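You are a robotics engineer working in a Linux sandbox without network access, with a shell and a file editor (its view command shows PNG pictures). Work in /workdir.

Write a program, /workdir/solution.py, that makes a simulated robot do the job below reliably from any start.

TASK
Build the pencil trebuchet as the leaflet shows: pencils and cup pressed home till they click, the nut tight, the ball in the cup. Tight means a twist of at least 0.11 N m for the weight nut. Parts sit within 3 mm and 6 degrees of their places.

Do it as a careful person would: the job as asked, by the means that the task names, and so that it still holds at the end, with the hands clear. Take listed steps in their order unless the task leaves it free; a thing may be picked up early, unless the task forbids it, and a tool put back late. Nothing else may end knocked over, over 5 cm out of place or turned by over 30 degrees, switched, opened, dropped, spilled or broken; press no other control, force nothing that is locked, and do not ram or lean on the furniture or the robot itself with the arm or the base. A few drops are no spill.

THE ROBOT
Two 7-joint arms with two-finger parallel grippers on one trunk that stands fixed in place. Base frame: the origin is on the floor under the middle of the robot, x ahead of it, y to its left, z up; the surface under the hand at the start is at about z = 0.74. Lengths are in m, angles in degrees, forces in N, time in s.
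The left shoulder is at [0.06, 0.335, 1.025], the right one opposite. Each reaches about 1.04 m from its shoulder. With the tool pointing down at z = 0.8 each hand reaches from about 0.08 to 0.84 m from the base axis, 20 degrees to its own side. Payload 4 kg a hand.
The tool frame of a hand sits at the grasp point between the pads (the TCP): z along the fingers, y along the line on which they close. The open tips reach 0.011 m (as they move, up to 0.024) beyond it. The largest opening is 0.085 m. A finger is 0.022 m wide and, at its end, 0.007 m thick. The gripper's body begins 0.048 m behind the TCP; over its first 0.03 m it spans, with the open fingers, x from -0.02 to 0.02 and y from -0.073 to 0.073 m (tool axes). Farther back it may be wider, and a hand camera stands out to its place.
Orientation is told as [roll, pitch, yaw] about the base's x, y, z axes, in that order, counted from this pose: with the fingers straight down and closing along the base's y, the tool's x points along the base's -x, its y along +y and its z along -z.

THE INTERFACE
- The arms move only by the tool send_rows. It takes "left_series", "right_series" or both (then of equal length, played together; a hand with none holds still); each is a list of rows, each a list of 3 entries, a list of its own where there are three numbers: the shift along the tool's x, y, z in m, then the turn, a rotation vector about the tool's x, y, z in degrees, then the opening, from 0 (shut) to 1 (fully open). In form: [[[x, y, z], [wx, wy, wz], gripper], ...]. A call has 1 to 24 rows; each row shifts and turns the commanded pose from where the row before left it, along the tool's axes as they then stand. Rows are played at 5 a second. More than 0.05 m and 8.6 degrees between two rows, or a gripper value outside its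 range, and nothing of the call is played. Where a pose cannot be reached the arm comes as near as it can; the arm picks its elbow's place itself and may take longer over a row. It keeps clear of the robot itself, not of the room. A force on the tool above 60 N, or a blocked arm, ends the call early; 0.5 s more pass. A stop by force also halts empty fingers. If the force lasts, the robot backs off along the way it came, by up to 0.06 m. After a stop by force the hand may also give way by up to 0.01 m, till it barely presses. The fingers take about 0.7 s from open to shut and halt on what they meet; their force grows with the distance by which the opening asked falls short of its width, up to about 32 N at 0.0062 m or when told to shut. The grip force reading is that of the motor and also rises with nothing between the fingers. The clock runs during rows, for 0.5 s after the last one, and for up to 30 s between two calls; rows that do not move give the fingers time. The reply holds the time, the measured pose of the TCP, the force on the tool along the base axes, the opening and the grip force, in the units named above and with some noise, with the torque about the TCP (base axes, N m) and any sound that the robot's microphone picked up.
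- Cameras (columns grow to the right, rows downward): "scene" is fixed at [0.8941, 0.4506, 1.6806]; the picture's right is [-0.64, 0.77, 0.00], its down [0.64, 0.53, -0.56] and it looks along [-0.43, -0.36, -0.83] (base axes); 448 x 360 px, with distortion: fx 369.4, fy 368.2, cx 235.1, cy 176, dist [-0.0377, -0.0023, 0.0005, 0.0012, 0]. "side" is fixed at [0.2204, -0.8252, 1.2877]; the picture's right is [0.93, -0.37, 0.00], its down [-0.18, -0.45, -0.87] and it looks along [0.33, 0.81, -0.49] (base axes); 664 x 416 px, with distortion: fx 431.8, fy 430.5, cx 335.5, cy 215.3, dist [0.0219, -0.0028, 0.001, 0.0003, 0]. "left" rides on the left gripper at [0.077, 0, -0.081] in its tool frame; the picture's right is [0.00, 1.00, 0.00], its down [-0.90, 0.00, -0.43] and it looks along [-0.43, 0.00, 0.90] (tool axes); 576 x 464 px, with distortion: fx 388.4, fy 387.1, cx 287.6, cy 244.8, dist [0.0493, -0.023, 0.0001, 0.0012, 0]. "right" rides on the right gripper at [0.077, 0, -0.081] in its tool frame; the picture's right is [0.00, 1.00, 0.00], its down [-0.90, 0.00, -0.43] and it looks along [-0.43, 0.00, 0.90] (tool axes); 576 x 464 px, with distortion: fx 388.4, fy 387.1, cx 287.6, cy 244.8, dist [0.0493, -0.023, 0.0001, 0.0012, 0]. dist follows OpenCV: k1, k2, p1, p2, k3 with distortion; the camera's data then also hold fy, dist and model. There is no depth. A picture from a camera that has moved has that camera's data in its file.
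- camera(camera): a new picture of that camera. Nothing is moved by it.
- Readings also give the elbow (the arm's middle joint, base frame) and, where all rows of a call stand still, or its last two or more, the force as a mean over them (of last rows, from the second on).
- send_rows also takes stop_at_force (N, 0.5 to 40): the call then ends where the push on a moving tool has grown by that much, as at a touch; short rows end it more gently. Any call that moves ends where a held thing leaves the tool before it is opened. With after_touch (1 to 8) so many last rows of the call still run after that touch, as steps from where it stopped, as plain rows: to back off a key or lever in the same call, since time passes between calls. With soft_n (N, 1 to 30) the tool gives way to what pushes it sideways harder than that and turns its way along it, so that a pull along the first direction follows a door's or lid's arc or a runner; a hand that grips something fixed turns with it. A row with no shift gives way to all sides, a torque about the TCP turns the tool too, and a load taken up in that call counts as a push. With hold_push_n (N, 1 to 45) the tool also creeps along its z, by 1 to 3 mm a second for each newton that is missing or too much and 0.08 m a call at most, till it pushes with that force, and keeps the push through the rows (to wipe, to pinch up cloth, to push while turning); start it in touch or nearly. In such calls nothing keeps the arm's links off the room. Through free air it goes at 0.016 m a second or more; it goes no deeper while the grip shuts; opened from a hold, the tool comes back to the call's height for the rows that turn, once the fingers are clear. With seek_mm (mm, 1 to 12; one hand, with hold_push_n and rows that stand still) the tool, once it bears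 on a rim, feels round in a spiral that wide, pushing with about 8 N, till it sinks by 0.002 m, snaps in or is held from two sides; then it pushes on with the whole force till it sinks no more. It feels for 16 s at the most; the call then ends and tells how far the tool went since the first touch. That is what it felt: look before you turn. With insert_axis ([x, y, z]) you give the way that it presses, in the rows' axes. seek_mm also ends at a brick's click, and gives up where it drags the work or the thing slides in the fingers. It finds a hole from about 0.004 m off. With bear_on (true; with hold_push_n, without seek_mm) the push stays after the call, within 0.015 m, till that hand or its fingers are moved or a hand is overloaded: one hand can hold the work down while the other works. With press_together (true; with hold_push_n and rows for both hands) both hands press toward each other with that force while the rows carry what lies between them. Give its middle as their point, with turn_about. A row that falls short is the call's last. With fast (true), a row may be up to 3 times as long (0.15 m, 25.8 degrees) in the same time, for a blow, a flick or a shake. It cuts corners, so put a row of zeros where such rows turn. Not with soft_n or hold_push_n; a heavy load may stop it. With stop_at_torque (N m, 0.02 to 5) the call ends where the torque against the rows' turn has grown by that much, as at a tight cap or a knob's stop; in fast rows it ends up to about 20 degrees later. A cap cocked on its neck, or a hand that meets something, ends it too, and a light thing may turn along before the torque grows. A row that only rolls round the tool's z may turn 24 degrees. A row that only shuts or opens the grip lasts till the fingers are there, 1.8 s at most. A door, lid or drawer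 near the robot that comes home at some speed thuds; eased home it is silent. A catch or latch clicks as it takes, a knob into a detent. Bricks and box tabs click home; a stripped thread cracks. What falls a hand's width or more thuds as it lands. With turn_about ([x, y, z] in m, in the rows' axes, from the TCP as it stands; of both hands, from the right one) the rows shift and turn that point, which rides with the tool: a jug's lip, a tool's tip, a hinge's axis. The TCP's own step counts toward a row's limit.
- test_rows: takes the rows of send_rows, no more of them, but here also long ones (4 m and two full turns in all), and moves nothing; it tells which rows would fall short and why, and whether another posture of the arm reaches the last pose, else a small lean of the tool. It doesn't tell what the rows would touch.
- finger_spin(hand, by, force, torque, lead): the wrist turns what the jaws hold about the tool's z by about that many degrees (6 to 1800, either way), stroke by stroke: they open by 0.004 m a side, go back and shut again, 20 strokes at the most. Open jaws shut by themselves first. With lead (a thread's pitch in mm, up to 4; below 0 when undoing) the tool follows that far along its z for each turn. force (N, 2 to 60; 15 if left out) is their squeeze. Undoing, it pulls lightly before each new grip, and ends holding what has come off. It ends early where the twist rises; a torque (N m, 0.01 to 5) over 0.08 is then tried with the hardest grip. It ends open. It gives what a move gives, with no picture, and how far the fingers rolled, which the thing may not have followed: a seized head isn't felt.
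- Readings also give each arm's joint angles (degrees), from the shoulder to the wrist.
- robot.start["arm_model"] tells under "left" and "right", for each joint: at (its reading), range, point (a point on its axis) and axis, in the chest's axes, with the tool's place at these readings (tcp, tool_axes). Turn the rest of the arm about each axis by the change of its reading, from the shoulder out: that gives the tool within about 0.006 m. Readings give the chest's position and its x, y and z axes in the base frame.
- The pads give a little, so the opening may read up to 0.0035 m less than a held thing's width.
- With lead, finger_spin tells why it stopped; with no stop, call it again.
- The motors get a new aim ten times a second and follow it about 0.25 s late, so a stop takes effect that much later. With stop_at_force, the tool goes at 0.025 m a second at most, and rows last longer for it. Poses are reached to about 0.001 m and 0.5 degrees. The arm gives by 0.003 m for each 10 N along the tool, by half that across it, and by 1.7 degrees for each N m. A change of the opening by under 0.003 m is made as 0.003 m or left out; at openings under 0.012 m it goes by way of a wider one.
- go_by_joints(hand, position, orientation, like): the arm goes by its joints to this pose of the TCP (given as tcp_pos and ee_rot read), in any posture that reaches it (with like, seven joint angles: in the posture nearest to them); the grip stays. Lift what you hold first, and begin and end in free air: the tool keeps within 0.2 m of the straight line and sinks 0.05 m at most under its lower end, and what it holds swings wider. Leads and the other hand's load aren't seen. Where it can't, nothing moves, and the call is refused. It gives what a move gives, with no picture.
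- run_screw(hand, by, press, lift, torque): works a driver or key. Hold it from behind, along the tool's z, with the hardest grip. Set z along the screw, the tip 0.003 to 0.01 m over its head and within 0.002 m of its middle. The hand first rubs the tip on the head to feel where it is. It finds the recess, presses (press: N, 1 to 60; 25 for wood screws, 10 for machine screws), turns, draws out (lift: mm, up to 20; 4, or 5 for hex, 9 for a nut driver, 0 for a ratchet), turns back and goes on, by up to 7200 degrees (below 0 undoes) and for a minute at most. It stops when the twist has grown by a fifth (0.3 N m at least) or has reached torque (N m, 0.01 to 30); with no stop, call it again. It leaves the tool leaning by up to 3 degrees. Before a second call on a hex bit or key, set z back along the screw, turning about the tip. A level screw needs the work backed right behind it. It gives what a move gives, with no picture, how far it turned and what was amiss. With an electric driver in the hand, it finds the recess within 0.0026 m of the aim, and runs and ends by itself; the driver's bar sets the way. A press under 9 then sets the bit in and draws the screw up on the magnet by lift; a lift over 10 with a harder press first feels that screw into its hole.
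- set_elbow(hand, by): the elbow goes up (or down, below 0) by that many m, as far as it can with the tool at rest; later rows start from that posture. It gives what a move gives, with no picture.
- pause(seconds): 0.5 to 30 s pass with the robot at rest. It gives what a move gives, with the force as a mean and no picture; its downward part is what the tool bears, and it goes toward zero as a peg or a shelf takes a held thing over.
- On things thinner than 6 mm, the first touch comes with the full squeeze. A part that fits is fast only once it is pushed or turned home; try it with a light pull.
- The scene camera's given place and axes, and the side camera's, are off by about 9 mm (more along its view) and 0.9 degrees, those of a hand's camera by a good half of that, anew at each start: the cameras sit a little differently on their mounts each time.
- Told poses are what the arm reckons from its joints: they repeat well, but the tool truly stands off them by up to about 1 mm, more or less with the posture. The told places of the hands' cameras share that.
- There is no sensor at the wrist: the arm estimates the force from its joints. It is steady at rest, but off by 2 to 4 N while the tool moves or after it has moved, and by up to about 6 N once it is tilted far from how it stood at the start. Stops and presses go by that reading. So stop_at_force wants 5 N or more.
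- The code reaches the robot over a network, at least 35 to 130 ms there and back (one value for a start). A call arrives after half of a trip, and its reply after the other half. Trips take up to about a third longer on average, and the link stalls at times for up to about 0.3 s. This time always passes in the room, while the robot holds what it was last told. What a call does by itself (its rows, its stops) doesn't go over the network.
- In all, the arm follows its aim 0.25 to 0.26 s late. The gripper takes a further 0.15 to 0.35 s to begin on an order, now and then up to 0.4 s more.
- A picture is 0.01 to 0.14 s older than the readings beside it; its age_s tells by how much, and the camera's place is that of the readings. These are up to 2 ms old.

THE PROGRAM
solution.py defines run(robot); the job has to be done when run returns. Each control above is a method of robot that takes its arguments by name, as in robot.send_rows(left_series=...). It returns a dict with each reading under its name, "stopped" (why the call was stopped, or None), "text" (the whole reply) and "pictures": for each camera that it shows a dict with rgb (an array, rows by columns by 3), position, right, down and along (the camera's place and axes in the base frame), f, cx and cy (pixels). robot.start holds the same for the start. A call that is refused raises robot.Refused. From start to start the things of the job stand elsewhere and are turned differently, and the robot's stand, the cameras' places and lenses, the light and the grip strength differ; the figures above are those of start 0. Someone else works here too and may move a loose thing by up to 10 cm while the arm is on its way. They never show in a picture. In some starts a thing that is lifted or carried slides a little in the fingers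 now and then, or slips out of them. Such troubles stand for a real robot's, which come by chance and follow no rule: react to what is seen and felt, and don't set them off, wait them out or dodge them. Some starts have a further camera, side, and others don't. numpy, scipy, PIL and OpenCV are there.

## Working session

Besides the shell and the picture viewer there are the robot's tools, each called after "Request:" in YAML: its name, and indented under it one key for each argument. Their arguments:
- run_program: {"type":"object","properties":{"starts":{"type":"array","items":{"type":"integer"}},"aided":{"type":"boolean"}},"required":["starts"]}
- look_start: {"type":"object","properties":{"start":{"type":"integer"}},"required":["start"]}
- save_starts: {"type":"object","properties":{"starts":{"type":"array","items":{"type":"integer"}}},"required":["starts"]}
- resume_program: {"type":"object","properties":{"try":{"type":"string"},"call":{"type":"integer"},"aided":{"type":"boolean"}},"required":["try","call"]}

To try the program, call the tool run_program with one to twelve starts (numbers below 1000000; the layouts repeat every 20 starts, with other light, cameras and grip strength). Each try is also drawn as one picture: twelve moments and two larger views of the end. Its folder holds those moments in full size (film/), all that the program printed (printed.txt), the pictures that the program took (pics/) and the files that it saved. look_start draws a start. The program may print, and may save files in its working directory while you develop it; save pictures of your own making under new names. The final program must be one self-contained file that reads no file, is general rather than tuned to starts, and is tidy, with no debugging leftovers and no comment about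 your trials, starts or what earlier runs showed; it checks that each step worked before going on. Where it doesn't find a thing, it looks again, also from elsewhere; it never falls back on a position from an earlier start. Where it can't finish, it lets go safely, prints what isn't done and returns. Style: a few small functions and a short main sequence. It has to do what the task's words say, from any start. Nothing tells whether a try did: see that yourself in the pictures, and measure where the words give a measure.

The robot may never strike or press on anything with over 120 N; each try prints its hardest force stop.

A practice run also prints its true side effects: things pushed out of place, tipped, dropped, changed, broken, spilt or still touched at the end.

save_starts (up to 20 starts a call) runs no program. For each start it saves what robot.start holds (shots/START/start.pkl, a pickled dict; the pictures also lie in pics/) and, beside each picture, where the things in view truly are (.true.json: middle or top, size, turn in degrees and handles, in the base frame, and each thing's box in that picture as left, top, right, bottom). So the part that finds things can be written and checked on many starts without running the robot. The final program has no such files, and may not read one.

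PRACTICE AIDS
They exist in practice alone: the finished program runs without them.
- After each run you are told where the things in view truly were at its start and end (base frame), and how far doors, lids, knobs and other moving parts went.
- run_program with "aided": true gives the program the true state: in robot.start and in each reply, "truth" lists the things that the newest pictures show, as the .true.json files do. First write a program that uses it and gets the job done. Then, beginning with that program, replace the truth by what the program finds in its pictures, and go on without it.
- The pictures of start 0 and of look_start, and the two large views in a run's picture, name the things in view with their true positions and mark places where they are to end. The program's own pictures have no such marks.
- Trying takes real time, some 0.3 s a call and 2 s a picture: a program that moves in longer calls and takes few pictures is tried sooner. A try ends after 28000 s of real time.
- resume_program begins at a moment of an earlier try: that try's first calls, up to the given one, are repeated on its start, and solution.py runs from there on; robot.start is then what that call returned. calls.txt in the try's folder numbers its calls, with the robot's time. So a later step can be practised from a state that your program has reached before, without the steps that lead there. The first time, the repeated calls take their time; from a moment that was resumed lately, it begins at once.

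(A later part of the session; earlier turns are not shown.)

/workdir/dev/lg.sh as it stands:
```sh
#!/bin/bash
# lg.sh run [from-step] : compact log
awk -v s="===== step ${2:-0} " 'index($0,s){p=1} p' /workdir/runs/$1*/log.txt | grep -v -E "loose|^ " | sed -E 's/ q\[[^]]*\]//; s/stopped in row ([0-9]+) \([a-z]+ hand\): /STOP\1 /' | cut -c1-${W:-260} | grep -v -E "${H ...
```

Request:
run_program:
  starts: [1056,1055,1026,1029,1059,1022]
  aided: true

```text
start 1056: the program ran to its end; ended at 1115 s after 782 calls; force stops 0; side effects: none; picture: runs/045_start1056/film.png
truly, at the start (base frame, m): trebuchet base middle [0.534, 0.075, 0.751], turned -94.0 degrees; pencil grip middle [0.521, 0.22, 0.755], turned -112.0 degrees; pencil grip middle [0.701, 0.438, 0.757], turned -57.0 degrees; pencil grip middle [0.413, 0.179, 0.757], turned -160.0 degrees; pencil grip middle [0.335, 0.338, 0.757], turned 71.0 degrees; cross brace middle [0.488, 0.378, 0.762], turned 0.0 degrees; bearing block middle [0.677, 0.273, 0.759], turned -97.0 degrees; cross brace middle [0.433, 0.378, 0.762], turned 0.0 degrees; bearing block middle [0.663, 0.196, 0.759], turned 154.0 degrees; red prop middle [0.61, -0.273, 0.835], turned -90.0 degrees; throwing arm middle [0.496, -0.143, 0.79], turned 0.0 degrees; steel weight middle [0.369, 0.055, 0.744], turned -72.0 degrees; steel weight middle [0.331, -0.097, 0.744], turned 14.0 degrees; steel weight middle [0.456, -0.186, 0.753], turned 85.0 degrees; cork ball middle [0.384, -0.237, 0.76], turned -38.0 degrees; green pencil middle [0.615, 0.426, 0.838], turned -90.0 degrees
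truly, at the end (base frame, m): trebuchet base middle [0.534, 0.075, 0.751], turned -94.0 degrees; pencil grip middle [0.674, 0.328, 0.748], turned 89.0 degrees; pencil grip middle [0.493, 0.101, 0.779], turned -132.0 degrees; pencil grip middle [0.577, 0.096, 0.779], turned -140.0 degrees; pencil grip middle [0.49, 0.054, 0.779], turned 0.0 degrees; cross brace middle [0.488, 0.378, 0.762], turned 0.0 degrees; bearing block middle [0.677, 0.273, 0.759], turned -97.0 degrees; cross brace middle [0.433, 0.378, 0.762], turned 0.0 degrees; bearing block middle [0.663, 0.196, 0.759], turned 154.0 degrees; red prop middle [0.61, -0.273, 0.835], turned -90.0 degrees; throwing arm middle [0.496, -0.143, 0.79], turned 0.0 degrees; steel weight middle [0.369, 0.055, 0.744], turned -72.0 degrees; steel weight middle [0.331, -0.097, 0.744], turned 14.0 degrees; steel weight middle [0.456, -0.186, 0.753], turned 85.0 degrees; cork ball middle [0.384, -0.237, 0.76], turned -38.0 degrees; green pencil middle [0.574, 0.048, 0.834], turned -124.0 degrees
Try 1 to fit the pencil: dropped on purpose.
Try 2 to fit the pencil: the pencil did not click.
Try 1 to fit the grip: the fingers missed the grip.
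Try 2 to fit the grip: dropped on purpose.
Try 3 to fit the grip: the fingers missed the grip.
Try 4 to fit the grip: the fingers missed the grip.
Try 5 to fit the grip: the fingers missed the grip.
Try 6 to fit the grip: the grip cannot be reached.
Try 7 to fit the grip: the grip cannot be reached.
Try 8 to fit the grip: the grip cannot be reached.
Try 9 to fit the grip: the grip cannot be reached.
Try 10 to fit the grip: the grip cannot be reached.
Try 11 to fit the grip: the grip cannot be reached.
Try 12 to fit the grip: the grip cannot be reached.
Not done: fit the grip, fit the brace, fit the brace, fit the block, fit the block, fit the prop, fit the arm, fit the weight, fit the weight, fit the weight, fit the nut, fit the cup, fit the ball, centre the arm.
step 7 calls 782 t 1115.0 cpu 142

start 1055: the program ran to its end; ended at 2970 s after 1863 calls; force stops 0; side effects: none; picture: runs/045_start1055/film.png
truly, at the start (base frame, m): trebuchet base middle [0.465, 0.022, 0.751], turned -90.0 degrees; pencil grip middle [0.638, 0.207, 0.757], turned -143.0 degrees; pencil grip middle [0.377, 0.49, 0.757], turned 127.0 degrees; pencil grip middle [0.319, 0.161, 0.757], turned 74.0 degrees; pencil grip middle [0.576, -0.012, 0.757], turned 40.0 degrees; cross brace middle [0.438, 0.328, 0.762], turned 0.0 degrees; bearing block middle [0.46, 0.199, 0.768], turned 100.0 degrees; cross brace middle [0.383, 0.328, 0.762], turned 0.0 degrees; bearing block middle [0.312, -0.003, 0.759], turned 169.0 degrees; red prop middle [0.56, -0.318, 0.835], turned -89.0 degrees; throwing arm middle [0.445, -0.189, 0.79], turned 1.0 degrees; steel weight middle [0.33, -0.06, 0.744], turned 32.0 degrees; steel weight middle [0.572, -0.458, 0.744],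 turned 13.0 degrees; steel weight middle [0.294, -0.313, 0.751], turned -99.0 degrees; cork ball middle [0.34, -0.392, 0.751], turned -100.0 degrees; green pencil middle [0.565, 0.376, 0.838], turned -90.0 degrees
truly, at the end (base frame, m): trebuchet base middle [0.465, 0.022, 0.751], turned -90.0 degrees; pencil grip middle [0.423, 0.047, 0.779], turned -133.0 degrees; pencil grip middle [0.507, 0.046, 0.779], turned 63.0 degrees; pencil grip middle [0.423, -0.002, 0.779], turned 82.0 degrees; pencil grip middle [0.508, -0.002, 0.779], turned 174.0 degrees; cross brace middle [0.465, -0.002, 0.801], turned 90.0 degrees; bearing block middle [0.507, 0.023, 0.923], turned 90.0 degrees; cross brace middle [0.465, 0.046, 0.801], turned 90.0 degrees; bearing block middle [0.423, 0.023, 0.923], turned 90.0 degrees; red prop middle [0.466, -0.048, 0.841], turned -46.0 degrees; throwing arm middle [0.465, 0.057, 0.955], turned -90.0 degrees; steel weight middle [0.465, -0.046, 0.946], turned 46.0 degrees; steel weight middle [0.466, -0.046, 0.955], turned 70.0 degrees; steel weight middle [0.466, -0.046, 0.964], turned 161.0 degrees; cork ball middle [0.464, 0.172, 0.955], turned 135.0 degrees; green pencil middle [0.423, -0.002, 0.834], turned -135.0 degrees
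Try 1 to fit the pencil: dropped on purpose.
Try 1 to fit the grip: dropped on purpose.
Try 1 to fit the brace: dropped on purpose.
Try 1 to fit the block: dropped on purpose.
Try 1 to fit the prop: dropped on purpose.
Try 1 to fit the arm: dropped on purpose.
Try 1 to fit the weight: dropped on purpose.
Try 1 to fit the weight: the weight cannot be reached.
Try 1 to fit the nut: dropped on purpose.
Try 1 to fit the cup: dropped on purpose.
Try 1 to fit the ball: dropped on purpose.
The trebuchet is built.
step 20 calls 1863 t 2969.9 cpu 303

start 1026: the program ran to its end; ended at 4464 s after 3254 calls; force stops 0; side effects: tb ball on the floor; picture: runs/045_start1026/film.png
truly, at the start (base frame, m): trebuchet base middle [0.572, 0.071, 0.751], turned -84.0 degrees; pencil grip middle [0.426, 0.371, 0.766], turned 61.0 degrees; pencil grip middle [0.723, 0.395, 0.757], turned 112.0 degrees; pencil grip middle [0.58, 0.488, 0.748], turned -14.0 degrees; pencil grip middle [0.444, 0.003, 0.757], turned -48.0 degrees; cross brace middle [0.524, 0.384, 0.762], turned -1.0 degrees; bearing block middle [0.421, 0.06, 0.759], turned 2.0 degrees; cross brace middle [0.469, 0.385, 0.762], turned -1.0 degrees; bearing block middle [0.456, 0.157, 0.759], turned 84.0 degrees; red prop middle [0.66, -0.273, 0.835], turned -90.0 degrees; throwing arm middle [0.546, -0.143, 0.79], turned 0.0 degrees; steel weight middle [0.519, -0.112, 0.753], turned 109.0 degrees; steel weight middle [0.8, -0.268, 0.744], turned 80.0 degrees; steel weight middle [0.59, -0.296, 0.753], turned 25.0 degrees; cork ball middle [0.368, -0.155, 0.751], turned -123.0 degrees; green pencil middle [0.652, 0.431, 0.838], turned -91.0 degrees
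truly, at the end (base frame, m): trebuchet base middle [0.572, 0.071, 0.751], turned -84.0 degrees; pencil grip middle [0.611, 0.099, 0.779], turned 55.0 degrees; pencil grip middle [0.533, 0.042, 0.779], turned 38.0 degrees; pencil grip middle [0.617, 0.051, 0.779], turned 17.0 degrees; pencil grip middle [0.528, 0.09, 0.779], turned -21.0 degrees; cross brace middle [0.574, 0.047, 0.801], turned 96.0 degrees; bearing block middle [0.53, 0.066, 0.923], turned -84.0 degrees; cross brace middle [0.57, 0.095, 0.801], turned 96.0 degrees; bearing block middle [0.614, 0.075, 0.923], turned 96.0 degrees; red prop middle [0.58, 0.001, 0.841], turned -59.0 degrees; throwing arm middle [0.569, 0.105, 0.956], turned -84.0 degrees; steel weight middle [0.581, 0.002, 0.955], turned 118.0 degrees; steel weight middle [0.581, 0.002, 0.964], turned 101.0 degrees; steel weight middle [0.581, 0.001, 0.946], turned 46.0 degrees; cork ball middle [0.259, -0.074, 0.011], turned -116.0 degrees; green pencil middle [0.617, 0.051, 0.834], turned 126.0 degrees
Try 1 to fit the pencil: dropped on purpose.
Try 2 to fit the pencil: the pencil is not where it was.
Try 3 to fit the pencil: the pencil did not click.
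Try 4 to fit the pencil: the pencil did not click.
Try 5 to fit the pencil: the pencil did not click.
Try 1 to fit the grip: the right arm was held up.
Try 1 to fit the grip: dropped on purpose.
Try 1 to fit the brace: dropped on purpose.
Try 1 to fit the block: dropped on purpose.
Try 1 to fit the prop: dropped on purpose.
Try 1 to fit the arm: dropped on purpose.
Try 1 to fit the weight: a part slipped in the fingers.
Try 1 to fit the weight: dropped on purpose.
Try 1 to fit the nut: dropped on purpose.
Try 1 to fit the cup: a part slipped in the fingers.
Try 2 to fit the cup: dropped on purpose.
Try 1 to fit the ball: dropped on purpose.
Try 2 to fit the ball: a ball is not to be found.
Try 3 to fit the ball: a ball is not to be found.
Try 4 to fit the ball: a ball is not to be found.
Try 5 to fit the ball: a ball is not to be found.
Try 6 to fit the ball: a ball is not to be found.
Try 7 to fit the ball: a ball is not to be found.
Try 8 to fit the ball: a ball is not to be found.
Try 9 to fit the ball: a ball is not to be found.
Try 10 to fit the ball: a ball is not to be found.
Try 11 to fit the ball: a ball is not to be found.
Try 12 to fit the ball: a ball is not to be found.
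Not done: fit the ball, centre the arm.
step 19 calls 3254 t 4463.7 cpu 365

start 1029: the program ran to its end; ended at 7131 s after 2864 calls; force stops 0; side effects: none; picture: runs/045_start1029/film.png
truly, at the start (base frame, m): trebuchet base middle [0.42, -0.067, 0.751], turned -89.0 degrees; pencil grip middle [0.274, 0.193, 0.766], turned 147.0 degrees; pencil grip middle [0.58, 0.206, 0.757], turned -86.0 degrees; pencil grip middle [0.558, 0.058, 0.757], turned 117.0 degrees; pencil grip middle [0.355, 0.354, 0.757], turned 4.0 degrees; cross brace middle [0.388, 0.228, 0.762], turned 0.0 degrees; bearing block middle [0.528, 0.336, 0.759], turned -174.0 degrees; cross brace middle [0.333, 0.228, 0.762], turned 0.0 degrees; bearing block middle [0.254, -0.151, 0.759], turned 99.0 degrees; red prop middle [0.5, -0.418, 0.835], turned -93.0 degrees; throwing arm middle [0.393, -0.282, 0.79], turned -3.0 degrees; steel weight middle [0.57, -0.129, 0.744], turned 8.0 degrees; steel weight middle [0.304, -0.285, 0.753], turned 87.0 degrees; steel weight middle [0.519, -0.534, 0.744], turned 16.0 degrees; cork ball middle [0.445, -0.372, 0.76], turned 7.0 degrees; green pencil middle [0.515, 0.276, 0.838], turned -90.0 degrees
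truly, at the end (base frame, m): trebuchet base middle [0.494, -0.058, 0.751], turned -122.0 degrees; pencil grip middle [0.274, 0.193, 0.766], turned 147.0 degrees; pencil grip middle [0.58, 0.206, 0.757], turned -86.0 degrees; pencil grip middle [0.561, 0.058, 0.757], turned 134.0 degrees; pencil grip middle [0.355, 0.354, 0.757], turned 4.0 degrees; cross brace middle [0.388, 0.228, 0.762], turned 0.0 degrees; bearing block middle [0.528, 0.336, 0.759], turned -174.0 degrees; cross brace middle [0.333, 0.228, 0.762], turned 0.0 degrees; bearing block middle [0.254, -0.151, 0.759], turned 99.0 degrees; red prop middle [0.5, -0.418, 0.835], turned -93.0 degrees; throwing arm middle [0.393, -0.282, 0.79], turned -3.0 degrees; steel weight middle [0.57, -0.129, 0.744], turned 8.0 degrees; steel weight middle [0.304, -0.285, 0.753], turned 87.0 degrees; steel weight middle [0.519, -0.534, 0.744], turned 16.0 degrees; cork ball middle [0.445, -0.372, 0.76], turned 7.0 degrees; green pencil middle [0.515, 0.276, 0.838], turned -90.0 degrees
Try 1 to fit the pencil: dropped on purpose.
Try 2 to fit the pencil: the pencil did not click.
Try 3 to fit the pencil: a pencil is not to be found.
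Try 4 to fit the pencil: a pencil is not to be found.
Try 5 to fit the pencil: the pencil is not where it was.
Try 6 to fit the pencil: a pencil is not to be found.
Try 7 to fit the pencil: a pencil is not to be found.
Try 8 to fit the pencil: a pencil is not to be found.
Try 9 to fit the pencil: a pencil is not to be found.
Try 10 to fit the pencil: a pencil is not to be found.
Try 11 to fit the pencil: a pencil is not to be found.
Try 12 to fit the pencil: a pencil is not to be found.
Not done: fit the pencil, fit the pencil, fit the pencil, fit the pencil, fit the grip, fit the grip, fit the grip, fit the grip, fit the brace, fit the brace, fit the block, fit the block, fit the prop, fit the arm, fit the weight, fit the weight, fit the weight, fit the nut, fit the cup, fit the ball, centre the arm.
step 0 calls 2864 t 7130.7 cpu 3659

start 1059: the program ran to its end; ended at 2640 s after 2149 calls; force stops 0; side effects: tb head0 on the floor; picture: runs/045_start1059/film.png
truly, at the start (base frame, m): trebuchet base middle [0.454, 0.023, 0.751], turned -80.0 degrees; pencil grip middle [0.318, 0.383, 0.766], turned 75.0 degrees; pencil grip middle [0.335, 0.32, 0.766], turned 70.0 degrees; pencil grip middle [0.28, 0.127, 0.757], turned 54.0 degrees; pencil grip middle [0.747, 0.281, 0.757], turned 39.0 degrees; cross brace middle [0.438, 0.328, 0.762], turned 0.0 degrees; bearing block middle [0.32, 0.004, 0.759], turned -97.0 degrees; cross brace middle [0.383, 0.328, 0.762], turned 0.0 degrees; bearing block middle [0.486, 0.445, 0.749], turned -175.0 degrees; red prop middle [0.56, -0.323, 0.835], turned -90.0 degrees; throwing arm middle [0.446, -0.193, 0.79], turned 0.0 degrees; steel weight middle [0.294, -0.278, 0.751], turned -139.0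 degrees; steel weight middle [0.504, -0.157, 0.753], turned 51.0 degrees; steel weight middle [0.536, -0.457, 0.744], turned -87.0 degrees; cork ball middle [0.639, -0.237, 0.751], turned 25.0 degrees; green pencil middle [0.565, 0.376, 0.838], turned -90.0 degrees
truly, at the end (base frame, m): trebuchet base middle [0.454, 0.023, 0.751], turned -80.0 degrees; pencil grip middle [0.491, 0.054, 0.779], turned 53.0 degrees; pencil grip middle [0.5, 0.007, 0.779], turned -84.0 degrees; pencil grip middle [0.408, 0.039, 0.779], turned 22.0 degrees; pencil grip middle [0.416, -0.009, 0.779], turned 6.0 degrees; cross brace middle [0.458, 0.0, 0.801], turned 100.0 degrees; cross brace middle [0.449, 0.046, 0.802], turned 100.0 degrees; bearing block middle [0.486, 0.445, 0.749], turned -175.0 degrees; red prop middle [0.56, -0.323, 0.835], turned -90.0 degrees; throwing arm middle [0.446, -0.193, 0.79], turned 0.0 degrees; steel weight middle [0.294, -0.278, 0.751], turned -139.0 degrees; steel weight middle [0.504, -0.157, 0.753], turned 51.0 degrees; steel weight middle [0.536, -0.457, 0.744], turned -87.0 degrees; cork ball middle [0.639, -0.237, 0.751], turned 25.0 degrees; green pencil middle [0.499, 0.007, 0.834], turned -125.0 degrees; green pencil middle [0.417, -0.008, 0.834], turned -140.0 degrees
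Try 1 to fit the pencil: dropped on purpose.
Try 1 to fit the grip: dropped on purpose.
Try 1 to fit the brace: dropped on purpose.
Try 1 to fit the brace: a part slipped in the fingers.
Try 1 to fit the block: dropped on purpose.
Try 2 to fit the block: a block is not to be found.
Try 3 to fit the block: a block is not to be found.
Try 4 to fit the block: a block is not to be found.
Try 5 to fit the block: a block is not to be found.
Try 6 to fit the block: a block is not to be found.
Try 7 to fit the block: a block is not to be found.
Try 8 to fit the block: a block is not to be found.
Try 9 to fit the block: a block is not to be found.
Try 10 to fit the block: a block is not to be found.
Try 11 to fit the block: a block is not to be found.
Try 12 to fit the block: a block is not to be found.
Not done: fit the block, fit the block, fit the prop, fit the arm, fit the weight, fit the weight, fit the weight, fit the nut, fit the cup, fit the ball, centre the arm.
step 10 calls 2149 t 2640.4 cpu 198

start 1022: the program ran to its end; ended at 2677 s after 1589 calls; force stops 0; side effects: none; picture: runs/045_start1022/film.png
truly, at the start (base frame, m): trebuchet base middle [0.415, 0.022, 0.751], turned -90.0 degrees; pencil grip middle [0.565, 0.296, 0.757], turned 90.0 degrees; pencil grip middle [0.528, 0.123, 0.757], turned -48.0 degrees; pencil grip middle [0.517, 0.004, 0.757], turned -30.0 degrees; pencil grip middle [0.595, 0.379, 0.757], turned 33.0 degrees; cross brace middle [0.388, 0.328, 0.762], turned 0.0 degrees; bearing block middle [0.439, 0.441, 0.749], turned 10.0 degrees; cross brace middle [0.333, 0.328, 0.762], turned 0.0 degrees; bearing block middle [0.254, 0.232, 0.768], turned -49.0 degrees; red prop middle [0.502, -0.304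, 0.835], turned -88.0 degrees; throwing arm middle [0.384, -0.177, 0.79], turned 2.0 degrees; steel weight middle [0.308, -0.07, 0.744], turned 83.0 degrees; steel weight middle [0.547, -0.217, 0.75], turned 131.0 degrees; steel weight middle [0.254, -0.426, 0.744], turned -45.0 degrees; cork ball middle [0.233, -0.02, 0.751], turned 115.0 degrees; green pencil middle [0.515, 0.376, 0.838], turned -90.0 degrees
truly, at the end (base frame, m): trebuchet base middle [0.415, 0.022, 0.751], turned -90.0 degrees; pencil grip middle [0.457, -0.001, 0.779], turned -6.0 degrees; pencil grip middle [0.457, 0.046, 0.779], turned -27.0 degrees; pencil grip middle [0.373, 0.047, 0.779], turned -46.0 degrees; pencil grip middle [0.373, -0.001, 0.779], turned 9.0 degrees; cross brace middle [0.416, -0.002, 0.801], turned 90.0 degrees; bearing block middle [0.374, 0.023, 0.923], turned -90.0 degrees; cross brace middle [0.416, 0.046, 0.801], turned 90.0 degrees; bearing block middle [0.457, 0.023, 0.923], turned -89.0 degrees; red prop middle [0.416, -0.048, 0.841], turned -40.0 degrees; throwing arm middle [0.415, 0.057, 0.955], turned -89.0 degrees; steel weight middle [0.416, -0.047, 0.946], turned 111.0 degrees; steel weight middle [0.417, -0.048, 0.955], turned 156.0 degrees; steel weight middle [0.417, -0.047, 0.964], turned 19.0 degrees; cork ball middle [0.412, 0.171, 0.955], turned -145.0 degrees; green pencil middle [0.457, -0.002, 0.834], turned -136.0 degrees
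Try 1 to fit the pencil: dropped on purpose.
Try 1 to fit the grip: dropped on purpose.
Try 1 to fit the brace: dropped on purpose.
Try 1 to fit the block: dropped on purpose.
Try 1 to fit the prop: dropped on purpose.
Try 1 to fit the arm: dropped on purpose.
Try 1 to fit the weight: dropped on purpose.
Try 2 to fit the weight: the fingers missed the weight.
Try 1 to fit the nut: dropped on purpose.
Try 1 to fit the cup: dropped on purpose.
Try 1 to fit the ball: dropped on purpose.
The trebuchet is built.
step 20 calls 1589 t 2677.1 cpu 264
```

```bash
cd /workdir/dev; HIDE=xxx W=175 ./lg.sh 045_start1029 0 | grep -v -E "set_|\] test|slipped" | grep -v -E "send [lr]([2-9]|[0-9][0-9]) \[" | head -62
```

```text
[114] ===== step 0 fit the pencil cpu 33
[118] locate 0118_l pencil 1 merit 0.79 at [514.6 119.8 837. ] d [-0.3 -0.3 -0. ] rot [-0. -0. 0.] TRUE d[0.4 156.2 1. ] tilt0 yaw-90.0
[121] send l9 force=8 [514.6 119.6 916.3] r[-0.4 0.2 -149.9] F[1.1 -0.6 0.7] w15.3 g0.1 | 
[122] send l1 [514.6 119.7 916.4] r[-0.4 0.2 -149.9] F[1.1 -0.7 1. ] w7.2 g28.5 | 
[123] send l1 [514.6 119.6 916.4] r[-0.3 0.2 -149.9] F[1.1 -0.7 0.8] w7.2 g28.3 | 
[126] paus conds=1 | 
[126] TROUBLE dropped on purpose
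[127] send l1 [450.5 35.6 940.3] r[-0.4 0.3 -163.3] F[1.8 -0.1 -0.8] w0.0 g23.1 | 
[128] send l1 [450.5 35.6 940.3] r[-0.4 0.3 -163.3] F[1.8 0. -0.8] w0.0 g23.3 | 
[129] send l1 [450.5 35.6 940.3] r[-0.4 0.3 -163.3] F[1.8 0. -0.7] w0.0 g23.2 | 
[130] send l1 [450.5 35.6 940.3] r[-0.4 0.3 -163.3] F[1.9 0. -0.7] w0.0 g23.6 | 
[131] send l1 [450.5 35.6 940.3] r[-0.4 0.3 -163.3] F[1.9 0.1 -0.8] w0.0 g23.4 | 
[132] send l1 [450.5 35.6 940.3] r[-0.4 0.3 -163.3] F[1.8 0.1 -0.7] w9.9 g0.1 | 
[133] send l1 [450.5 35.6 940.3] r[-0.4 0.3 -163.3] F[1.8 0.1 -0.8] w9.9 g0.0 | 
[151] examine pencil True [397.2 -21.6 765.3] z-axis [-61.4 -79. 0. ] TRUE d[117.8 297.6 72.7] tilt0 yaw-90.0
[156] locate 0156_l pencil 1 merit 0.72 at [397.2 -22. 765.3] d [-0. -0.4 0. ] rot [0. -0. -0.1] TRUE d[117.8 298. 72.7] tilt0 yaw-90.0
[161] send l9 force=8 [352.4 -84.2 790.7] r[-8.2 29.7 -132.1] F[0.2 -0.9 0.1] w14.7 g0.1 | 
[162] send l4 force=6 [352.6 -84.4 789.7] r[-8.1 29.7 -132.1] F[0.4 -0.5 1.3] w14.7 g0.1 | STOP4 ; 
[163] send l1 [352.6 -84.4 789.6] r[-8.2 29.7 -132.1] F[0.8 -0.4 0.5] w7.2 g28.9 | 
[164] send l1 [352.6 -84.4 789.7] r[-8.1 29.7 -132.1] F[0.8 -0.4 0.5] w7.2 g28.5 | 
[168] follow 0168_l pencil 1 merit 0.72 at [387.7 -52.6 856.7] d [-0. 0.2 0.1] rot [0.9 -0.6 0. ] TRUE d[127.3 328.6 -18.7] tilt0 yaw-90.0
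[168] locate 0168_l base 1 merit 0.85 at [420.1 -66.3 751.6] d [0.1 0.9 -0. ] rot [0. 0. -0.] TRUE d[-0.1 -0.7 -0.6] tilt0 yaw-89.0
[173] send l7 force=6 [395.3 -24.7 912.4] r[0.6 -61. -134.6] F[2.1 0.5 0.1] w7.2 g29.1 | 
[174] send l5 force=6 [395.1 -24. 910.7] r[1. -61.2 -134.9] F[1.2 0.4 1.9] w7.2 g28.4 | STOP5 ; 
[175] send l1 [395.2 -23.9 910.7] r[1. -61.3 -135. ] F[1.2 0.5 3.3] w7.2 g29.2 | 
[176] send l1 [395.3 -24. 910.6] r[1. -61.4 -135. ] F[1.2 0.8 5.4] w7.2 g28.7 | 
[177] send l1 [395.8 -24.7 910.6] r[1.2 -61.5 -135.2] F[1.4 0.5 8.8] w7.2 g28.5 | 
[178] send l1 [395.7 -25.4 910.4] r[1.3 -61.7 -135.3] F[1.7 1. 11. ] w7.2 g29.3 | 
[179] send l1 [395.6 -25. 910.3] r[1.5 -61.8 -135.5] F[1.7 0.9 12.5] w7.2 g28.8 | 
[180] send l1 [395.6 -25. 909.9] r[1.6 -61.9 -135.5] F[1.8 0.9 14. ] w7.2 g29.1 | 
[181] send l1 [395.9 -24.8 908.7] r[1.6 -61.9 -135.5] F[1.9 0.6 14.6] w7.2 g28.6 | 
[182] send l1 [395.7 -25. 907.7] r[1.6 -61.9 -135.5] F[2.7 0.6 14.3] w7.2 g28.4 | 
[183] send l1 [395.8 -24.9 906.5] r[1.6 -61.9 -135.5] F[3.4 1.1 14.4] w7.2 g29.0 | 
[184] send l1 [395.4 -25.1 905.1] r[1.5 -61.9 -135.5] F[3.7 1.8 13.7] w7.2 g28.4 | 
[185] send l1 [395.3 -25. 904.1] r[1.5 -61.9 -135.5] F[2.2 1.3 13.4] w7.2 g28.5 | 
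[186] send l1 [395.9 -25. 902.4] r[1.5 -61.9 -135.5] F[2.2 0.7 12.9] w7.2 g28.7 | 
[187] send l1 [395.7 -25.2 900.8] r[1.5 -61.9 -135.5] F[2.4 0.7 13.3] w7.2 g29.0 | 
[187] TROUBLE the pencil did not click
[188] send l1 [395.6 -25. 900.9] r[1.4 -62. -135.4] F[2.7 -0.6 1.1] w16.8 g0.1 | 
[189] send l1 [395.7 -25. 901.1] r[1.4 -61.9 -135.4] F[2.8 -0.6 1. ] w16.8 g0.0 | 
[249] examine pencil False [527.8 174.8 815.3] z-axis [26.8 6.1 -96.1] TRUE d[-12.8 101.2 22.7] tilt0 yaw-90.0
[261] examine pencil False [531.1 232.2 814.6] z-axis [-38. -19.6 90.4] TRUE d[-16.1 43.8 23.4] tilt0 yaw-90.0
[278] examine pencil False [516.6 277.7 824.1] z-axis [-33.4 -26.1 90.6] TRUE d[-1.6 -1.7 13.9] tilt0 yaw-90.0
[298] examine pencil False [367.8 -11.5 841.4] z-axis [-10.4 41.6 90.3] TRUE d[147.2 287.5 -3.4] tilt0 yaw-90.0
[341] send l1 [356.5 -1.3 950.9] r[14.3 0. -120.7] F[0.2 -2.3 0. ] w16.8 g0.1 | 
[343] examine pencil False [370.4 -44.7 815. ] z-axis [29.9 -13.4 94.5] TRUE d[144.6 320.7 23. ] tilt0 yaw-90.0
[359] send l1 [556.6 196.5 951.6] r[14.4 -0.1 89.3] F[1.2 0.5 0.2] w16.8 g0.1 | 
[366] examine pencil False [522.6 225.3 816. ] z-axis [-32.5 -6.2 94.4] TRUE d[-7.6 50.7 22. ] tilt0 yaw-90.0
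[410] TROUBLE a pencil is not to be found
[424] send l1 [363.7 0.9 969.9] r[14.3 0.1 -120.8] F[0. -0.8 -0.7] w16.8 g0.1 | 
[466] examine pencil False [504.2 132.6 833.1] z-axis [-21. -69.7 68.6] TRUE d[10.8 143.4 4.9] tilt0 yaw-90.0
[483] examine pencil False [529.6 170.9 816.5] z-axis [-33.4 4.5 94.1] TRUE d[-14.6 105.1 21.5] tilt0 yaw-90.0
[500] examine pencil False [533.7 273.2 816. ] z-axis [-33.1 5.6 94.2] TRUE d[-18.7 2.8 22. ] tilt0 yaw-90.0
[512] send l1 [482.7 201.7 945.4] r[-15.5 -10.2 44.4] F[-0.6 -0.4 1.4] w16.8 g0.1 | 
[514] examine pencil False [546.2 208.9 818.4] z-axis [35.8 -17.8 -91.7] TRUE d[-31.2 67.1 19.6] tilt0 yaw-90.0
[534] examine pencil False [387.9 -57. 829.2] z-axis [-23.5 76.9 59.5] TRUE d[127.1 333. 8.8] tilt0 yaw-90.0
[578] send l1 [350.1 13.2 951.3] r[14.4 -0.1 -120.8] F[1.2 -1.9 -0.7] w16.8 g0.1 | 
[580] examine pencil False [363.6 -31.1 815.1] z-axis [31.7 -10.8 94.2] TRUE d[151.4 307.1 22.9] tilt0 yaw-90.0
[592] examine pencil False [522.6 148.2 834.7] z-axis [-11.7 72.5 -67.9] TRUE d[-7.6 127.8 3.3] tilt0 yaw-90.0
[607] send l1 [568.4 261.1 935.8] r[-15.9 -0.3 -90.7] F[0.7 0.1 0. ] w16.8 g0.1 | 
[614] examine pencil False [527.1 231. 801.6] z-axis [65.1 37. -66.2] TRUE d[-12.1 45. 36.4] tilt0 yaw-90.0
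[626] examine pencil False [544.6 179. 854.4] z-axis [36.5 8.9 92.7] TRUE d[-29.6 97. -16.4] tilt0 yaw-90.0
```

View /workdir/runs/045_start1029/film.png

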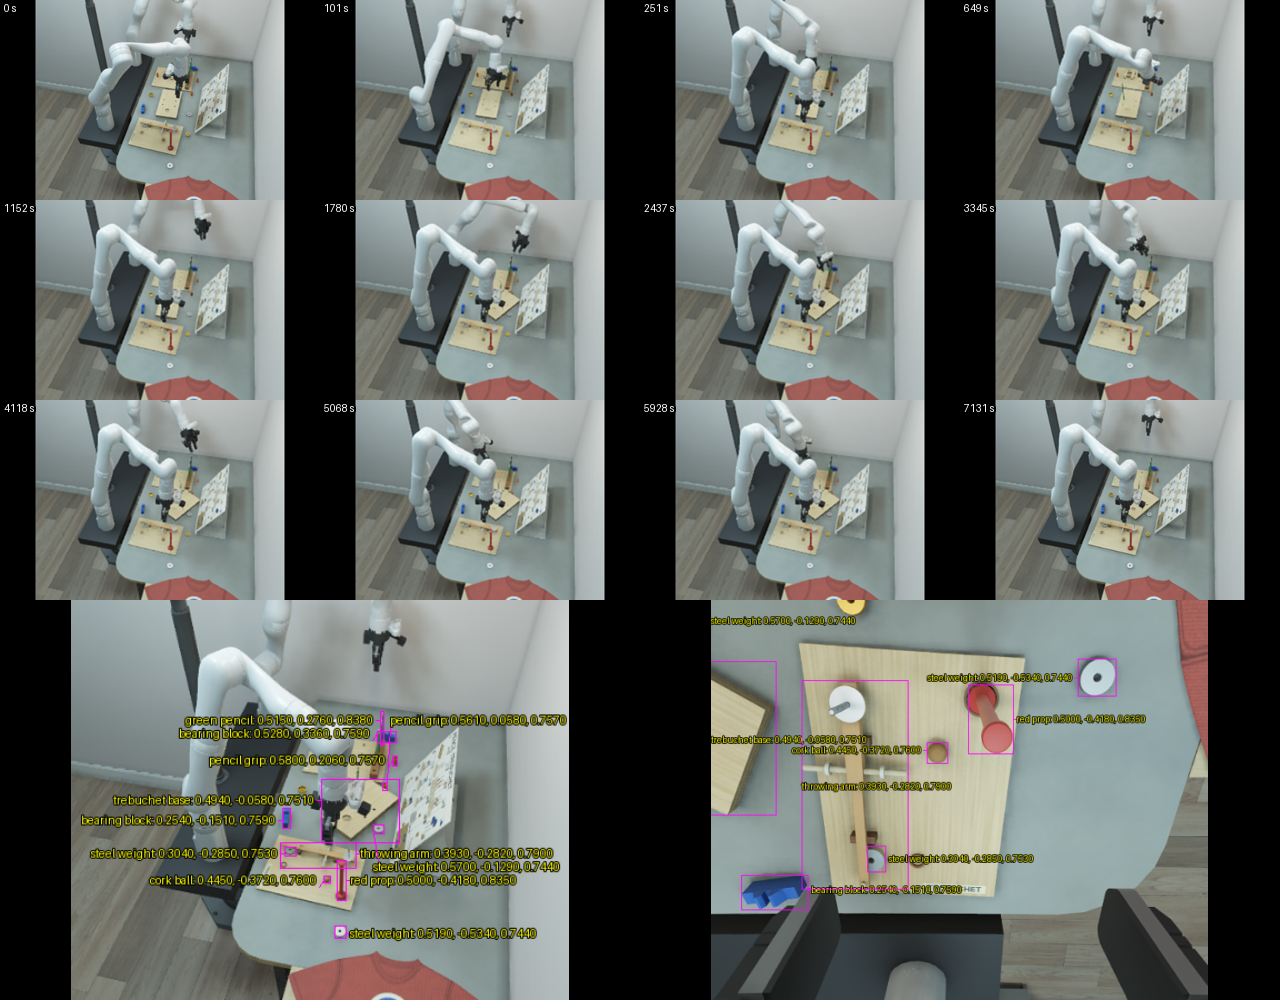

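```bash
cd /workdir/dev; f() { HIDE=xxx W=150 ./lg.sh $1 0 | grep -v -E "set_|\] test|slipped" | grep -v -E "send [lr]([2-9]|[0-9][0-9]) \[" | awk '/dropped on/{p=1} p&&/=====/{exit} p' | grep -v -E "w0.0|w9.9" | awk '/send [lr]1 /{if(n++%4)next} !/send [lr]1 /{n=0} 1' | sed -E 's/TRUE.*//' ; }; f 045_start1056; echo; f 045_start1026
```

```text
[127] TROUBLE dropped on purpose
[152] examine pencil False [612. 308.6 854.7] z-axis [-9. -34.1 93.6] 
[165] examine pencil True [495.2 105.5 765.5] z-axis [-63.6 -77.2 -0. ] 
[171] locate 0171_l pencil 1 merit 0.72 at [496.7 106.3 765.5] d [1.5 0.8 0. ] rot [0. -0. 0.1] 
[175] send l9 force=8 [439.9 51.5 783. ] r[-37.1 -38.9 75.9] F[0.1 0.8 0.9] w14.7 g0.0 | 
[176] send l4 force=6 [439.7 51.2 778.8] r[-37.2 -38.8 76. ] F[-0.6 0.3 4.2] w15.2 g0.3 | 
[177] send l1 [440.1 50.1 779.6] r[-37.7 -38.8 76.2] F[0.5 0.9 4.5] w7.1 g33.0 | 
[184] follow 0184_l pencil 1 merit 0.56 at [502.5 91.8 850.2] d [0.2 0. -6.8] rot [-0.1 0.5 0. ] 
[184] locate 0184_l base 1 merit 0.94 at [534.4 74.9 751.9] d [0.2 -0.2 0. ] rot [0. -0. 0.] 
[187] send l7 force=6 [480.9 91. 922.6] r[0.2 45. -138.5] F[1.3 0.7 1. ] w7.1 g32.9 | 
[188] send l5 force=6 [481. 91.1 917.4] r[0.1 44.9 -138.5] F[0.1 1.1 0. ] w7.1 g33.4 | 
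[189] send l1 [481.1 91.1 916.2] r[0.1 44.9 -138.5] F[0. 1.8 1.2] w7.1 g32.6 | 
[193] send l1 [481.2 90.9 911.9] r[0.1 44.9 -138.5] F[-0.1 2. 2.7] w7.1 g33.1 | 
[197] send l1 [480.4 90.4 911.6] r[0.3 45.2 -138.4] F[-0.5 2. 11.6] w7.1 g32.9 | 
[198] TROUBLE the pencil did not click
[199] send l1 [480.5 90.7 911.7] r[0.4 45.1 -138.3] F[0.9 2. 1.4] w16.8 g0.1 | 
[217] locate 0217_l pencil 1 merit 0.72 at [493.6 101.6 835.2] d [-0.2 -0.3 -0. ] rot [-0. 0. -0.] 
[220] send l9 force=8 [493.7 101.3 914.8] r[-0.4 0.1 115.8] F[2.2 1.9 1.3] w14.7 g0.0 | 
[221] send l1 [493.7 101.3 914.7] r[-0.4 0.1 115.8] F[2.1 1.9 1.3] w7.1 g32.4 | 
[225] send l1 [494. 101. 914.5] r[-0.4 0. 115.8] F[1.5 2.3 7.1] w7.1 g32.4 | 
[229] send l1 [494. 100.8 914.4] r[-0.5 0.2 115.8] F[1.7 1.6 14.8] w7.1 g32.6 | 
[233] send l1 [494.5 100.2 913.5] r[-0.5 0.6 115.8] F[-1.3 2.3 20.5] w7.1 g32.6 | heard: snap
[238] locate 0238_l base 1 merit 0.90 at [534.3 75.4 751.8] d [-0.1 0.5 -0.1] rot [0. 0. -0.] 
[238] locate 0238_l pencil 1 merit 0.83 at [493.9 102.2 833.3] d [0. 0.1 -0.3] rot [0. -0. -0.] 

[223] TROUBLE dropped on purpose
[250] examine pencil False [613.1 103.7 841.7] z-axis [9.2 27.1 95.8] 
[262] examine pencil True [560.4 213.5 762.9] z-axis [-15.1 -98.8 -4.4] 
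[267] locate 0267_l pencil 1 merit 0.26 at [560.5 213. 762.9] d [0.1 -0.5 -0. ] rot [-0. 0. -0.6] 
[267] TROUBLE the pencil is not where it was
[279] examine pencil True [559.6 211. 763.4] z-axis [-15.4 -98.8 1.6] 
[284] locate 0284_l pencil 1 merit 0.44 at [558.4 211.1 763.4] d [-1.2 0.1 -0. ] rot [0. -0. -0.7] 
[289] send l9 force=8 [564.5 247.7 784.9] r[1.9 -1. -99.1] F[1.1 -0.9 2.1] w14.7 g0.0 | 
[290] send l4 force=6 [563.9 247.5 779.6] r[1.9 -1. -99.1] F[-0.1 -0.9 0.8] w14.7 g0.0 | 
[291] send l1 [564.3 247.7 781.3] r[1.9 -1. -99.2] F[-0.7 -0.8 2.3] w7.2 g23.9 | 
[300] send l7 force=6 [683.4 172. 766.5] r[0.2 0. -89.3] F[0.5 -0.3 3.9] w7.2 g23.7 | 
[301] send l6 force=6 [683.5 172. 765. ] r[0.2 -0.1 -89.4] F[0.8 0.1 1.8] w7.2 g24.3 | STOP6 ; 
[302] send l1 [683. 172.1 764.9] r[0.2 -0.1 -89.4] F[0.9 0.3 1.1] w17.1 g0.0 | 
[316] examine pencil True [685.8 135.2 743.6] z-axis [0.3 -100. -0.2] 
[323] locate 0323_r pencil 1 merit 0.74 at [685. 135.7 743.6] d [-0.7 0.5 -0. ] rot [0. 0. 0.5] 
[328] send r9 force=8 [683.5 59.4 770.2] r[9.6 29.6 -84.7] F[-2.6 0.5 -0.4] w15.6 g0.1 | 
[329] send r4 force=6 [683.2 59.2 767.6] r[9.6 29.6 -84.6] F[-2.5 -0.3 3.5] w15.9 g0.9 | 
[330] send r1 [682.4 59.5 766.8] r[9. 29.6 -84.9] F[-2.2 0.9 2.8] w7.2 g23.3 | 
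[336] follow 0336_r pencil 1 merit 0.62 at [602.2 52.3 855.9] d [-0.8 0.1 -0. ] rot [-0.3 0.2 0. ] 
[336] locate 0336_r base 1 merit 0.86 at [571.1 71.1 751.4] d [-1.3 0.3 0. ] rot [0. -0. 0.1] 
[341] send r7 force=6 [611.1 29. 925.3] r[-1.2 -60.6 82.1] F[-1.8 1.7 1.4] w7.2 g23.9 | STOP5 ; 
[342] send r1 [611.6 28.6 928.6] r[-0.4 -60.4 81.3] F[-2. 1.1 0.5] w7.2 g23.5 | 
[344] send r7 force=6 [611.5 31.2 925.5] r[-0.3 -60.4 81.3] F[-1.6 1.3 0.8] w7.2 g23.4 | STOP5 ; 
[345] send r1 [611.3 28.6 927.6] r[-0.2 -60.4 81.2] F[-1.9 1.3 -0.8] w7.2 g23.9 | 
[347] send r7 force=6 [610.9 27.5 925.3] r[-0.8 -60.9 81.7] F[-4. 1.4 0.3] w7.2 g23.4 | STOP5 ; 
[348] send r1 [611.6 28.9 928.2] r[-0.4 -60.2 81.4] F[-2.9 0. -0.8] w7.2 g24.0 | 
[350] send r7 force=6 [609.8 28.6 925.1] r[-0.4 -60.6 81.5] F[-2.2 1.8 0.3] w7.2 g23.8 | STOP5 ; 
[351] send r1 [610.7 28.1 928.9] r[-0.9 -60.3 81.5] F[-2.2 -0.4 0. ] w7.2 g24.2 | 
[353] send r7 force=6 [612.9 28.2 925.4] r[-0.7 -60.3 81.3] F[-3.6 0.4 0.7] w7.2 g23.5 | STOP5 ; 
[354] send r1 [611.2 28.6 928.1] r[-0.8 -60.3 81.4] F[-3.5 1.1 -0.7] w7.2 g23.9 | 
[356] send r7 force=6 [611.7 31.4 911.6] r[-0.6 -60.3 81.3] F[-2.2 0.7 -0.8] w7.2 g23.7 | 
[357] send r5 force=6 [612.4 31.7 910.4] r[-0.9 -60.6 81.6] F[-2.3 0.3 2.9] w7.2 g23.9 | 
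[358] send r1 [612. 31.8 910.4] r[-1.2 -60.7 81.9] F[-2.2 0.5 3.9] w7.2 g23.6 | 
[362] send r1 [612.5 32.9 910. ] r[-1.6 -61.2 82.3] F[-1.9 0.3 10.3] w7.2 g23.7 | 
[366] send r1 [612.5 33.3 907.2] r[-1.8 -61.4 82.5] F[-1.3 0.9 12.2] w7.2 g23.8 | 
[370] send r1 [612.5 33.6 902. ] r[-1.8 -61.4 82.5] F[-2.2 1.2 11.4] w7.2 g23.6 | 
[371] TROUBLE the pencil did not click
[372] send r1 [612.9 33.5 900.7] r[-1.5 -61.4 82.3] F[-2. 0.8 -0.8] w17.1 g0.1 | 
[394] locate 0394_l pencil 1 merit 0.51 at [619.9 47. 845.2] d [3.5 -4.3 -0. ] rot [0. -0. -0.1] 
[398] send l9 force=8 [620.1 47.2 924.9] r[0. 0.2 126. ] F[0.9 -0.1 1.4] w15.3 g0.0 | 
[399] send l1 [620. 47.1 924.9] r[0. 0.2 126. ] F[0.9 -0.3 1.4] w7.2 g23.5 | 
[404] follow 0404_l pencil 1 merit 0.56 at [605.8 42.9 860.6] d [0.2 0.2 0.9] rot [1. 1.1 0. ] 
[404] locate 0404_l base 1 merit 0.86 at [572.4 70.3 751.5] d [1.3 -0.8 0. ] rot [0. 0. -0.1] 
[409] send l7 force=6 [618.2 53.7 917. ] r[0.9 2. 125.8] F[-3.4 -1.7 17.1] w8.4 g23.5 | 
[410] send l7 force=6 [618. 52.6 908.7] r[1. 2. 125.8] F[-3. -1.8 16.6] w8.1 g23.4 | 
[411] send l1 [617.5 53. 907.3] r[1. 2. 125.8] F[-3.3 -1.8 16.5] w8.1 g23.4 | 
[414] TROUBLE the pencil did not click
[415] send l1 [618.7 52.7 903.6] r[1. 2. 125.8] F[1. -0.3 -0.3] w18.0 g0.1 | 
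[447] examine pencil True [650.6 7.5 763.9] z-axis [-60.4 76. 23.9] 
[451] locate 0451_r pencil 1 merit 0.50 at [651.3 6.7 763.9] d [0.8 -0.8 0. ] rot [0. 0. 0.4] 
[456] send r9 force=8 [627.2 28. 794.2] r[-4.5 -13.4 129.2] F[-2.6 -0.1 0.7] w15.3 g0.0 | 
[457] send r4 force=6 [627.5 28.1 788.7] r[-4.5 -13.4 129.2] F[-2.4 0.3 0.5] w15.3 g0.1 | 
[458] send r1 [627.5 28.1 788.8] r[-4.5 -13.4 129.2] F[-2.2 0.4 0.7] w7.2 g23.8 | 
[465] send r7 force=6 [400.4 -51.6 769.1] r[0.3 1.1 -134.5] F[-1. 0.4 0.8] w6.9 g23.8 | STOP7 ; 
[466] send r1 [399.2 -52.3 768.7] r[0.5 0.5 -134.5] F[-0.4 0.9 -0.4] w16.8 g0.0 | 
[480] examine pencil True [437.8 -19. 743.6] z-axis [70.1 71.3 -0.2] 
[484] locate 0484_r pencil 1 merit 0.59 at [437.9 -18.6 743.6] d [0.1 0.4 0. ] rot [-0. 0. 0.3] 
[488] send r9 force=8 [381.4 -71.7 767.7] r[7.9 -0.1 -134.2] F[-1.1 0.4 -0.6] w14.7 g0.0 | 
[489] send r4 force=6 [381.6 -71.4 765.8] r[7.9 -0.1 -134.2] F[-0.9 0. 0. ] w14.7 g0.0 | STOP4 ; 
[490] send r1 [381.6 -71.4 766.1] r[7.9 0. -134.3] F[-1.1 -0.4 0.6] w7.2 g24.0 | 
[499] send r7 force=6 [457. -58.1 768.8] r[0.5 -0.3 -44.9] F[0. -0.8 -0.2] w7.2 g23.7 | 
[500] send r4 force=6 [457.4 -58.4 766.1] r[0.6 -0.2 -44.9] F[-2. -1.8 4.3] w7.2 g23.5 | 
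[501] send r1 [457.2 -58.4 766.1] r[0.5 -0.3 -44.9] F[-1.5 -1. 0.4] w17.1 g0.0 | 
[516] examine pencil True [402.2 -5.3 743.6] z-axis [-70.6 70.8 -0.1] 
[521] locate 0521_r pencil 1 merit 0.58 at [402.9 -4.5 743.6] d [0.7 0.8 -0. ] rot [-0. -0. 0.2] 
[524] send r9 force=8 [346.8 54.1 767.7] r[-6.2 -45.2 -40.2] F[0.2 0.4 -1. ] w15.3 g0.1 | 
[525] send r4 force=6 [346.5 54.5 765.9] r[-6.2 -45.2 -40.1] F[-0.5 -0.9 0.9] w15.3 g0.1 | STOP4 ; 
[526] send r1 [346.6 54.5 766. ] r[-6.2 -45.2 -40.2] F[-0.1 -1. 0.1] w8.1 g24.2 | 
[533] follow 0533_r pencil 1 merit 0.60 at [629.6 46.7 854.6] d [0.1 -0.2 -3.2] rot [-0.1 0.1 0. ] 
[533] locate 0533_r base 1 merit 0.84 at [571.7 70.3 751.5] d [-0.7 -0. -0. ] rot [-0. -0. 0.1] 
[538] send r7 force=6 [605.9 30.5 921.1] r[0.9 44.9 -113.2] F[-2. 1. 0.] w8.1 g23.8 | 
[539] send r5 force=6 [606.2 30. 915.7] r[1. 45. -113.2] F[-2.9 -0.2 1.4] w8.1 g24.1 | 
[540] send r1 [606.2 30.3 915.7] r[1. 45. -113.1] F[-3. -0.3 3.3] w8.1 g24.2 | 
[544] send r1 [606.9 31. 915.7] r[1.3 45.5 -112.9] F[-3.4 0.2 9.2] w8.1 g24.1 | 
[548] send r1 [607.6 32. 913.3] r[1.4 45.7 -112.8] F[-2.6 -0.6 11.8] w7.2 g23.5 | 
[552] send r1 [608.1 32.1 909.2] r[1.5 45.8 -112.8] F[-2.5 0.1 13.3] w7.2 g24.0 | 
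[552] TROUBLE the pencil did not click
[553] send r1 [607.8 31.8 909.2] r[1.4 45.8 -112.9] F[-1.9 0.4 0.1] w17.1 g0.0 | 
[575] locate 0575_l pencil 1 merit 0.70 at [618.2 48.8 839.2] d [2.1 -2.6 -0. ] rot [0. -0. -0.] 
[579] send l9 force=8 [617.9 49.1 919. ] r[0.5 0.2 125.8] F[0.3 0.2 1.3] w14.7 g0.0 | 
[580] send l1 [618.1 49.4 918.9] r[0.2 0.3 125.8] F[0.3 0. 1.8] w7.2 g24.0 | 
[584] send l1 [618.2 49.3 918.8] r[0.2 0.2 125.8] F[-0.2 0.4 6.4] w7.2 g23.6 | 
[588] send l1 [619.4 48.5 918.7] r[0.1 0.5 125.8] F[-0.5 -0.1 12. ] w7.2 g23.4 | 
[592] send l1 [618. 49.6 917.9] r[0.1 0.6 125.8] F[0.6 -0.1 1.6] w17.1 g0.0 | 
[596] locate 0596_l base 1 merit 0.78 at [572.2 70.3 751.5] d [0.5 0. -0. ] rot [0. 0. -0.] 
[596] locate 0596_l pencil 1 merit 0.84 at [616.2 51.2 833.1] d [-0.3 0.5 -0.1] rot [0. 0. 0.] 
```

```bash
cd /workdir/dev; g() { HIDE=xxx W=150 ./lg.sh $1 0 | grep -v -E "set_|\] test|slipped" | grep -v -E "send [lr]([2-9]|[0-9][0-9]) \[" | grep -B12 "missed" | awk '/send [lr]1 /{if(n++>1)next} !/send [lr]1 /{n=0} 1' ; }; g 045_start1056 | grep -v -E "^--"; g 045_start1022; grep -E "examine" ../runs/045_start1056/log.txt | tail -2 | cut -c1-140; grep -B2 -E "held up|cannot be" ../runs/045_start1026/log.txt ../runs/045_start1055/log.txt | cut -c1-330
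```

```text
[483] send l1 [522.3 219.9 776. ] r[2.3 23. -85.8] F[1.9 0.6 0.7] w13.6 g0.3 | STOP1 the held thing left the tool; the commanded pose is now the measu
[484] send l1 [522.3 219.8 776.2] r[2.2 23. -85.8] F[0.3 -0.6 0. ] w13.6 g0.0 | 
[494] TROUBLE the fingers missed the grip
[601] send l1 [661.9 340.7 774.1] r[23.5 13.5 -175.3] F[-0.8 1.4 2.8] w13.6 g0.6 | 
[602] send l1 [661.9 340.7 774.1] r[23.5 13.5 -175.3] F[-0.8 1.5 2.8] w13.6 g0.5 | 
[612] TROUBLE the fingers missed the grip
[638] send l1 [661.2 340.3 773.6] r[-23.7 -13.5 4.7] F[0.6 0.3 2.3] w13.6 g0.1 | 
[639] send l1 [661.2 340.4 773.6] r[-23.7 -13.5 4.7] F[0.7 0.4 2.2] w13.6 g0.1 | 
[649] TROUBLE the fingers missed the grip
[673] send l1 [662.6 340.4 773.9] r[23.6 13.5 -174.9] F[1.8 1.3 2.4] w13.6 g0.2 | 
[674] send l1 [662.6 340.5 773.9] r[23.6 13.5 -174.9] F[1.8 1.3 2.4] w13.6 g0.0 | 
[684] TROUBLE the fingers missed the grip
[1019] send l1 [311.2 -65.5 764.4] r[0.2 0.3 6.5] F[1.5 0.7 2.1] w0.0 g15.1 | 
[1020] send l1 [311.3 -65.5 764.5] r[0.2 0.3 6.5] F[1.4 0.8 2.1] w0.0 g15.6 | 
[1030] TROUBLE the fingers missed the weight
[767] examine grip True [674.1 329. 747.9] z-axis [100. -1.7 -0.1] TRUE d[-0.1 -1. 0.1] tilt90 yaw89.0
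[780] examine grip True [674.1 329.1 747.9] z-axis [100. -1. -0.] TRUE d[-0.1 -1.1 0.1] tilt90 yaw89.0
../runs/045_start1026/log.txt-[611] examine grip True [442.7 4.1 757. ] z-axis [-0.1 0.1 100. ] TRUE d[0.3 -0.1 0. ] tilt0 yaw-48.0
../runs/045_start1026/log.txt-[612] send r8 [406.5 7.2 843.4] r[-16.1 -18.9 32.8] F[-1.2 0.8 -1.1] w17.1 g0.0 | right hand out of reach, approached as far as the arm can: row 1 (row 1: the arm would meet the robot's body; short by 0.02 m and 0.0 degrees)
../runs/045_start1026/log.txt:[612] TROUBLE the right arm was held up
--
../runs/045_start1055/log.txt-[1149] locate 1149_r weight 1 merit 0.60 at [466.6 -46.7 954.8] d [0.5 0.4 0.3] rot [-0. -0. -0.] TRUE d[-0.6 -0.3 0.2] tilt0 yaw69.0
../runs/045_start1055/log.txt-[1149] ===== step 16 fit the weight cpu 255
../runs/045_start1055/log.txt:[1149] TROUBLE the weight cannot be reached
```

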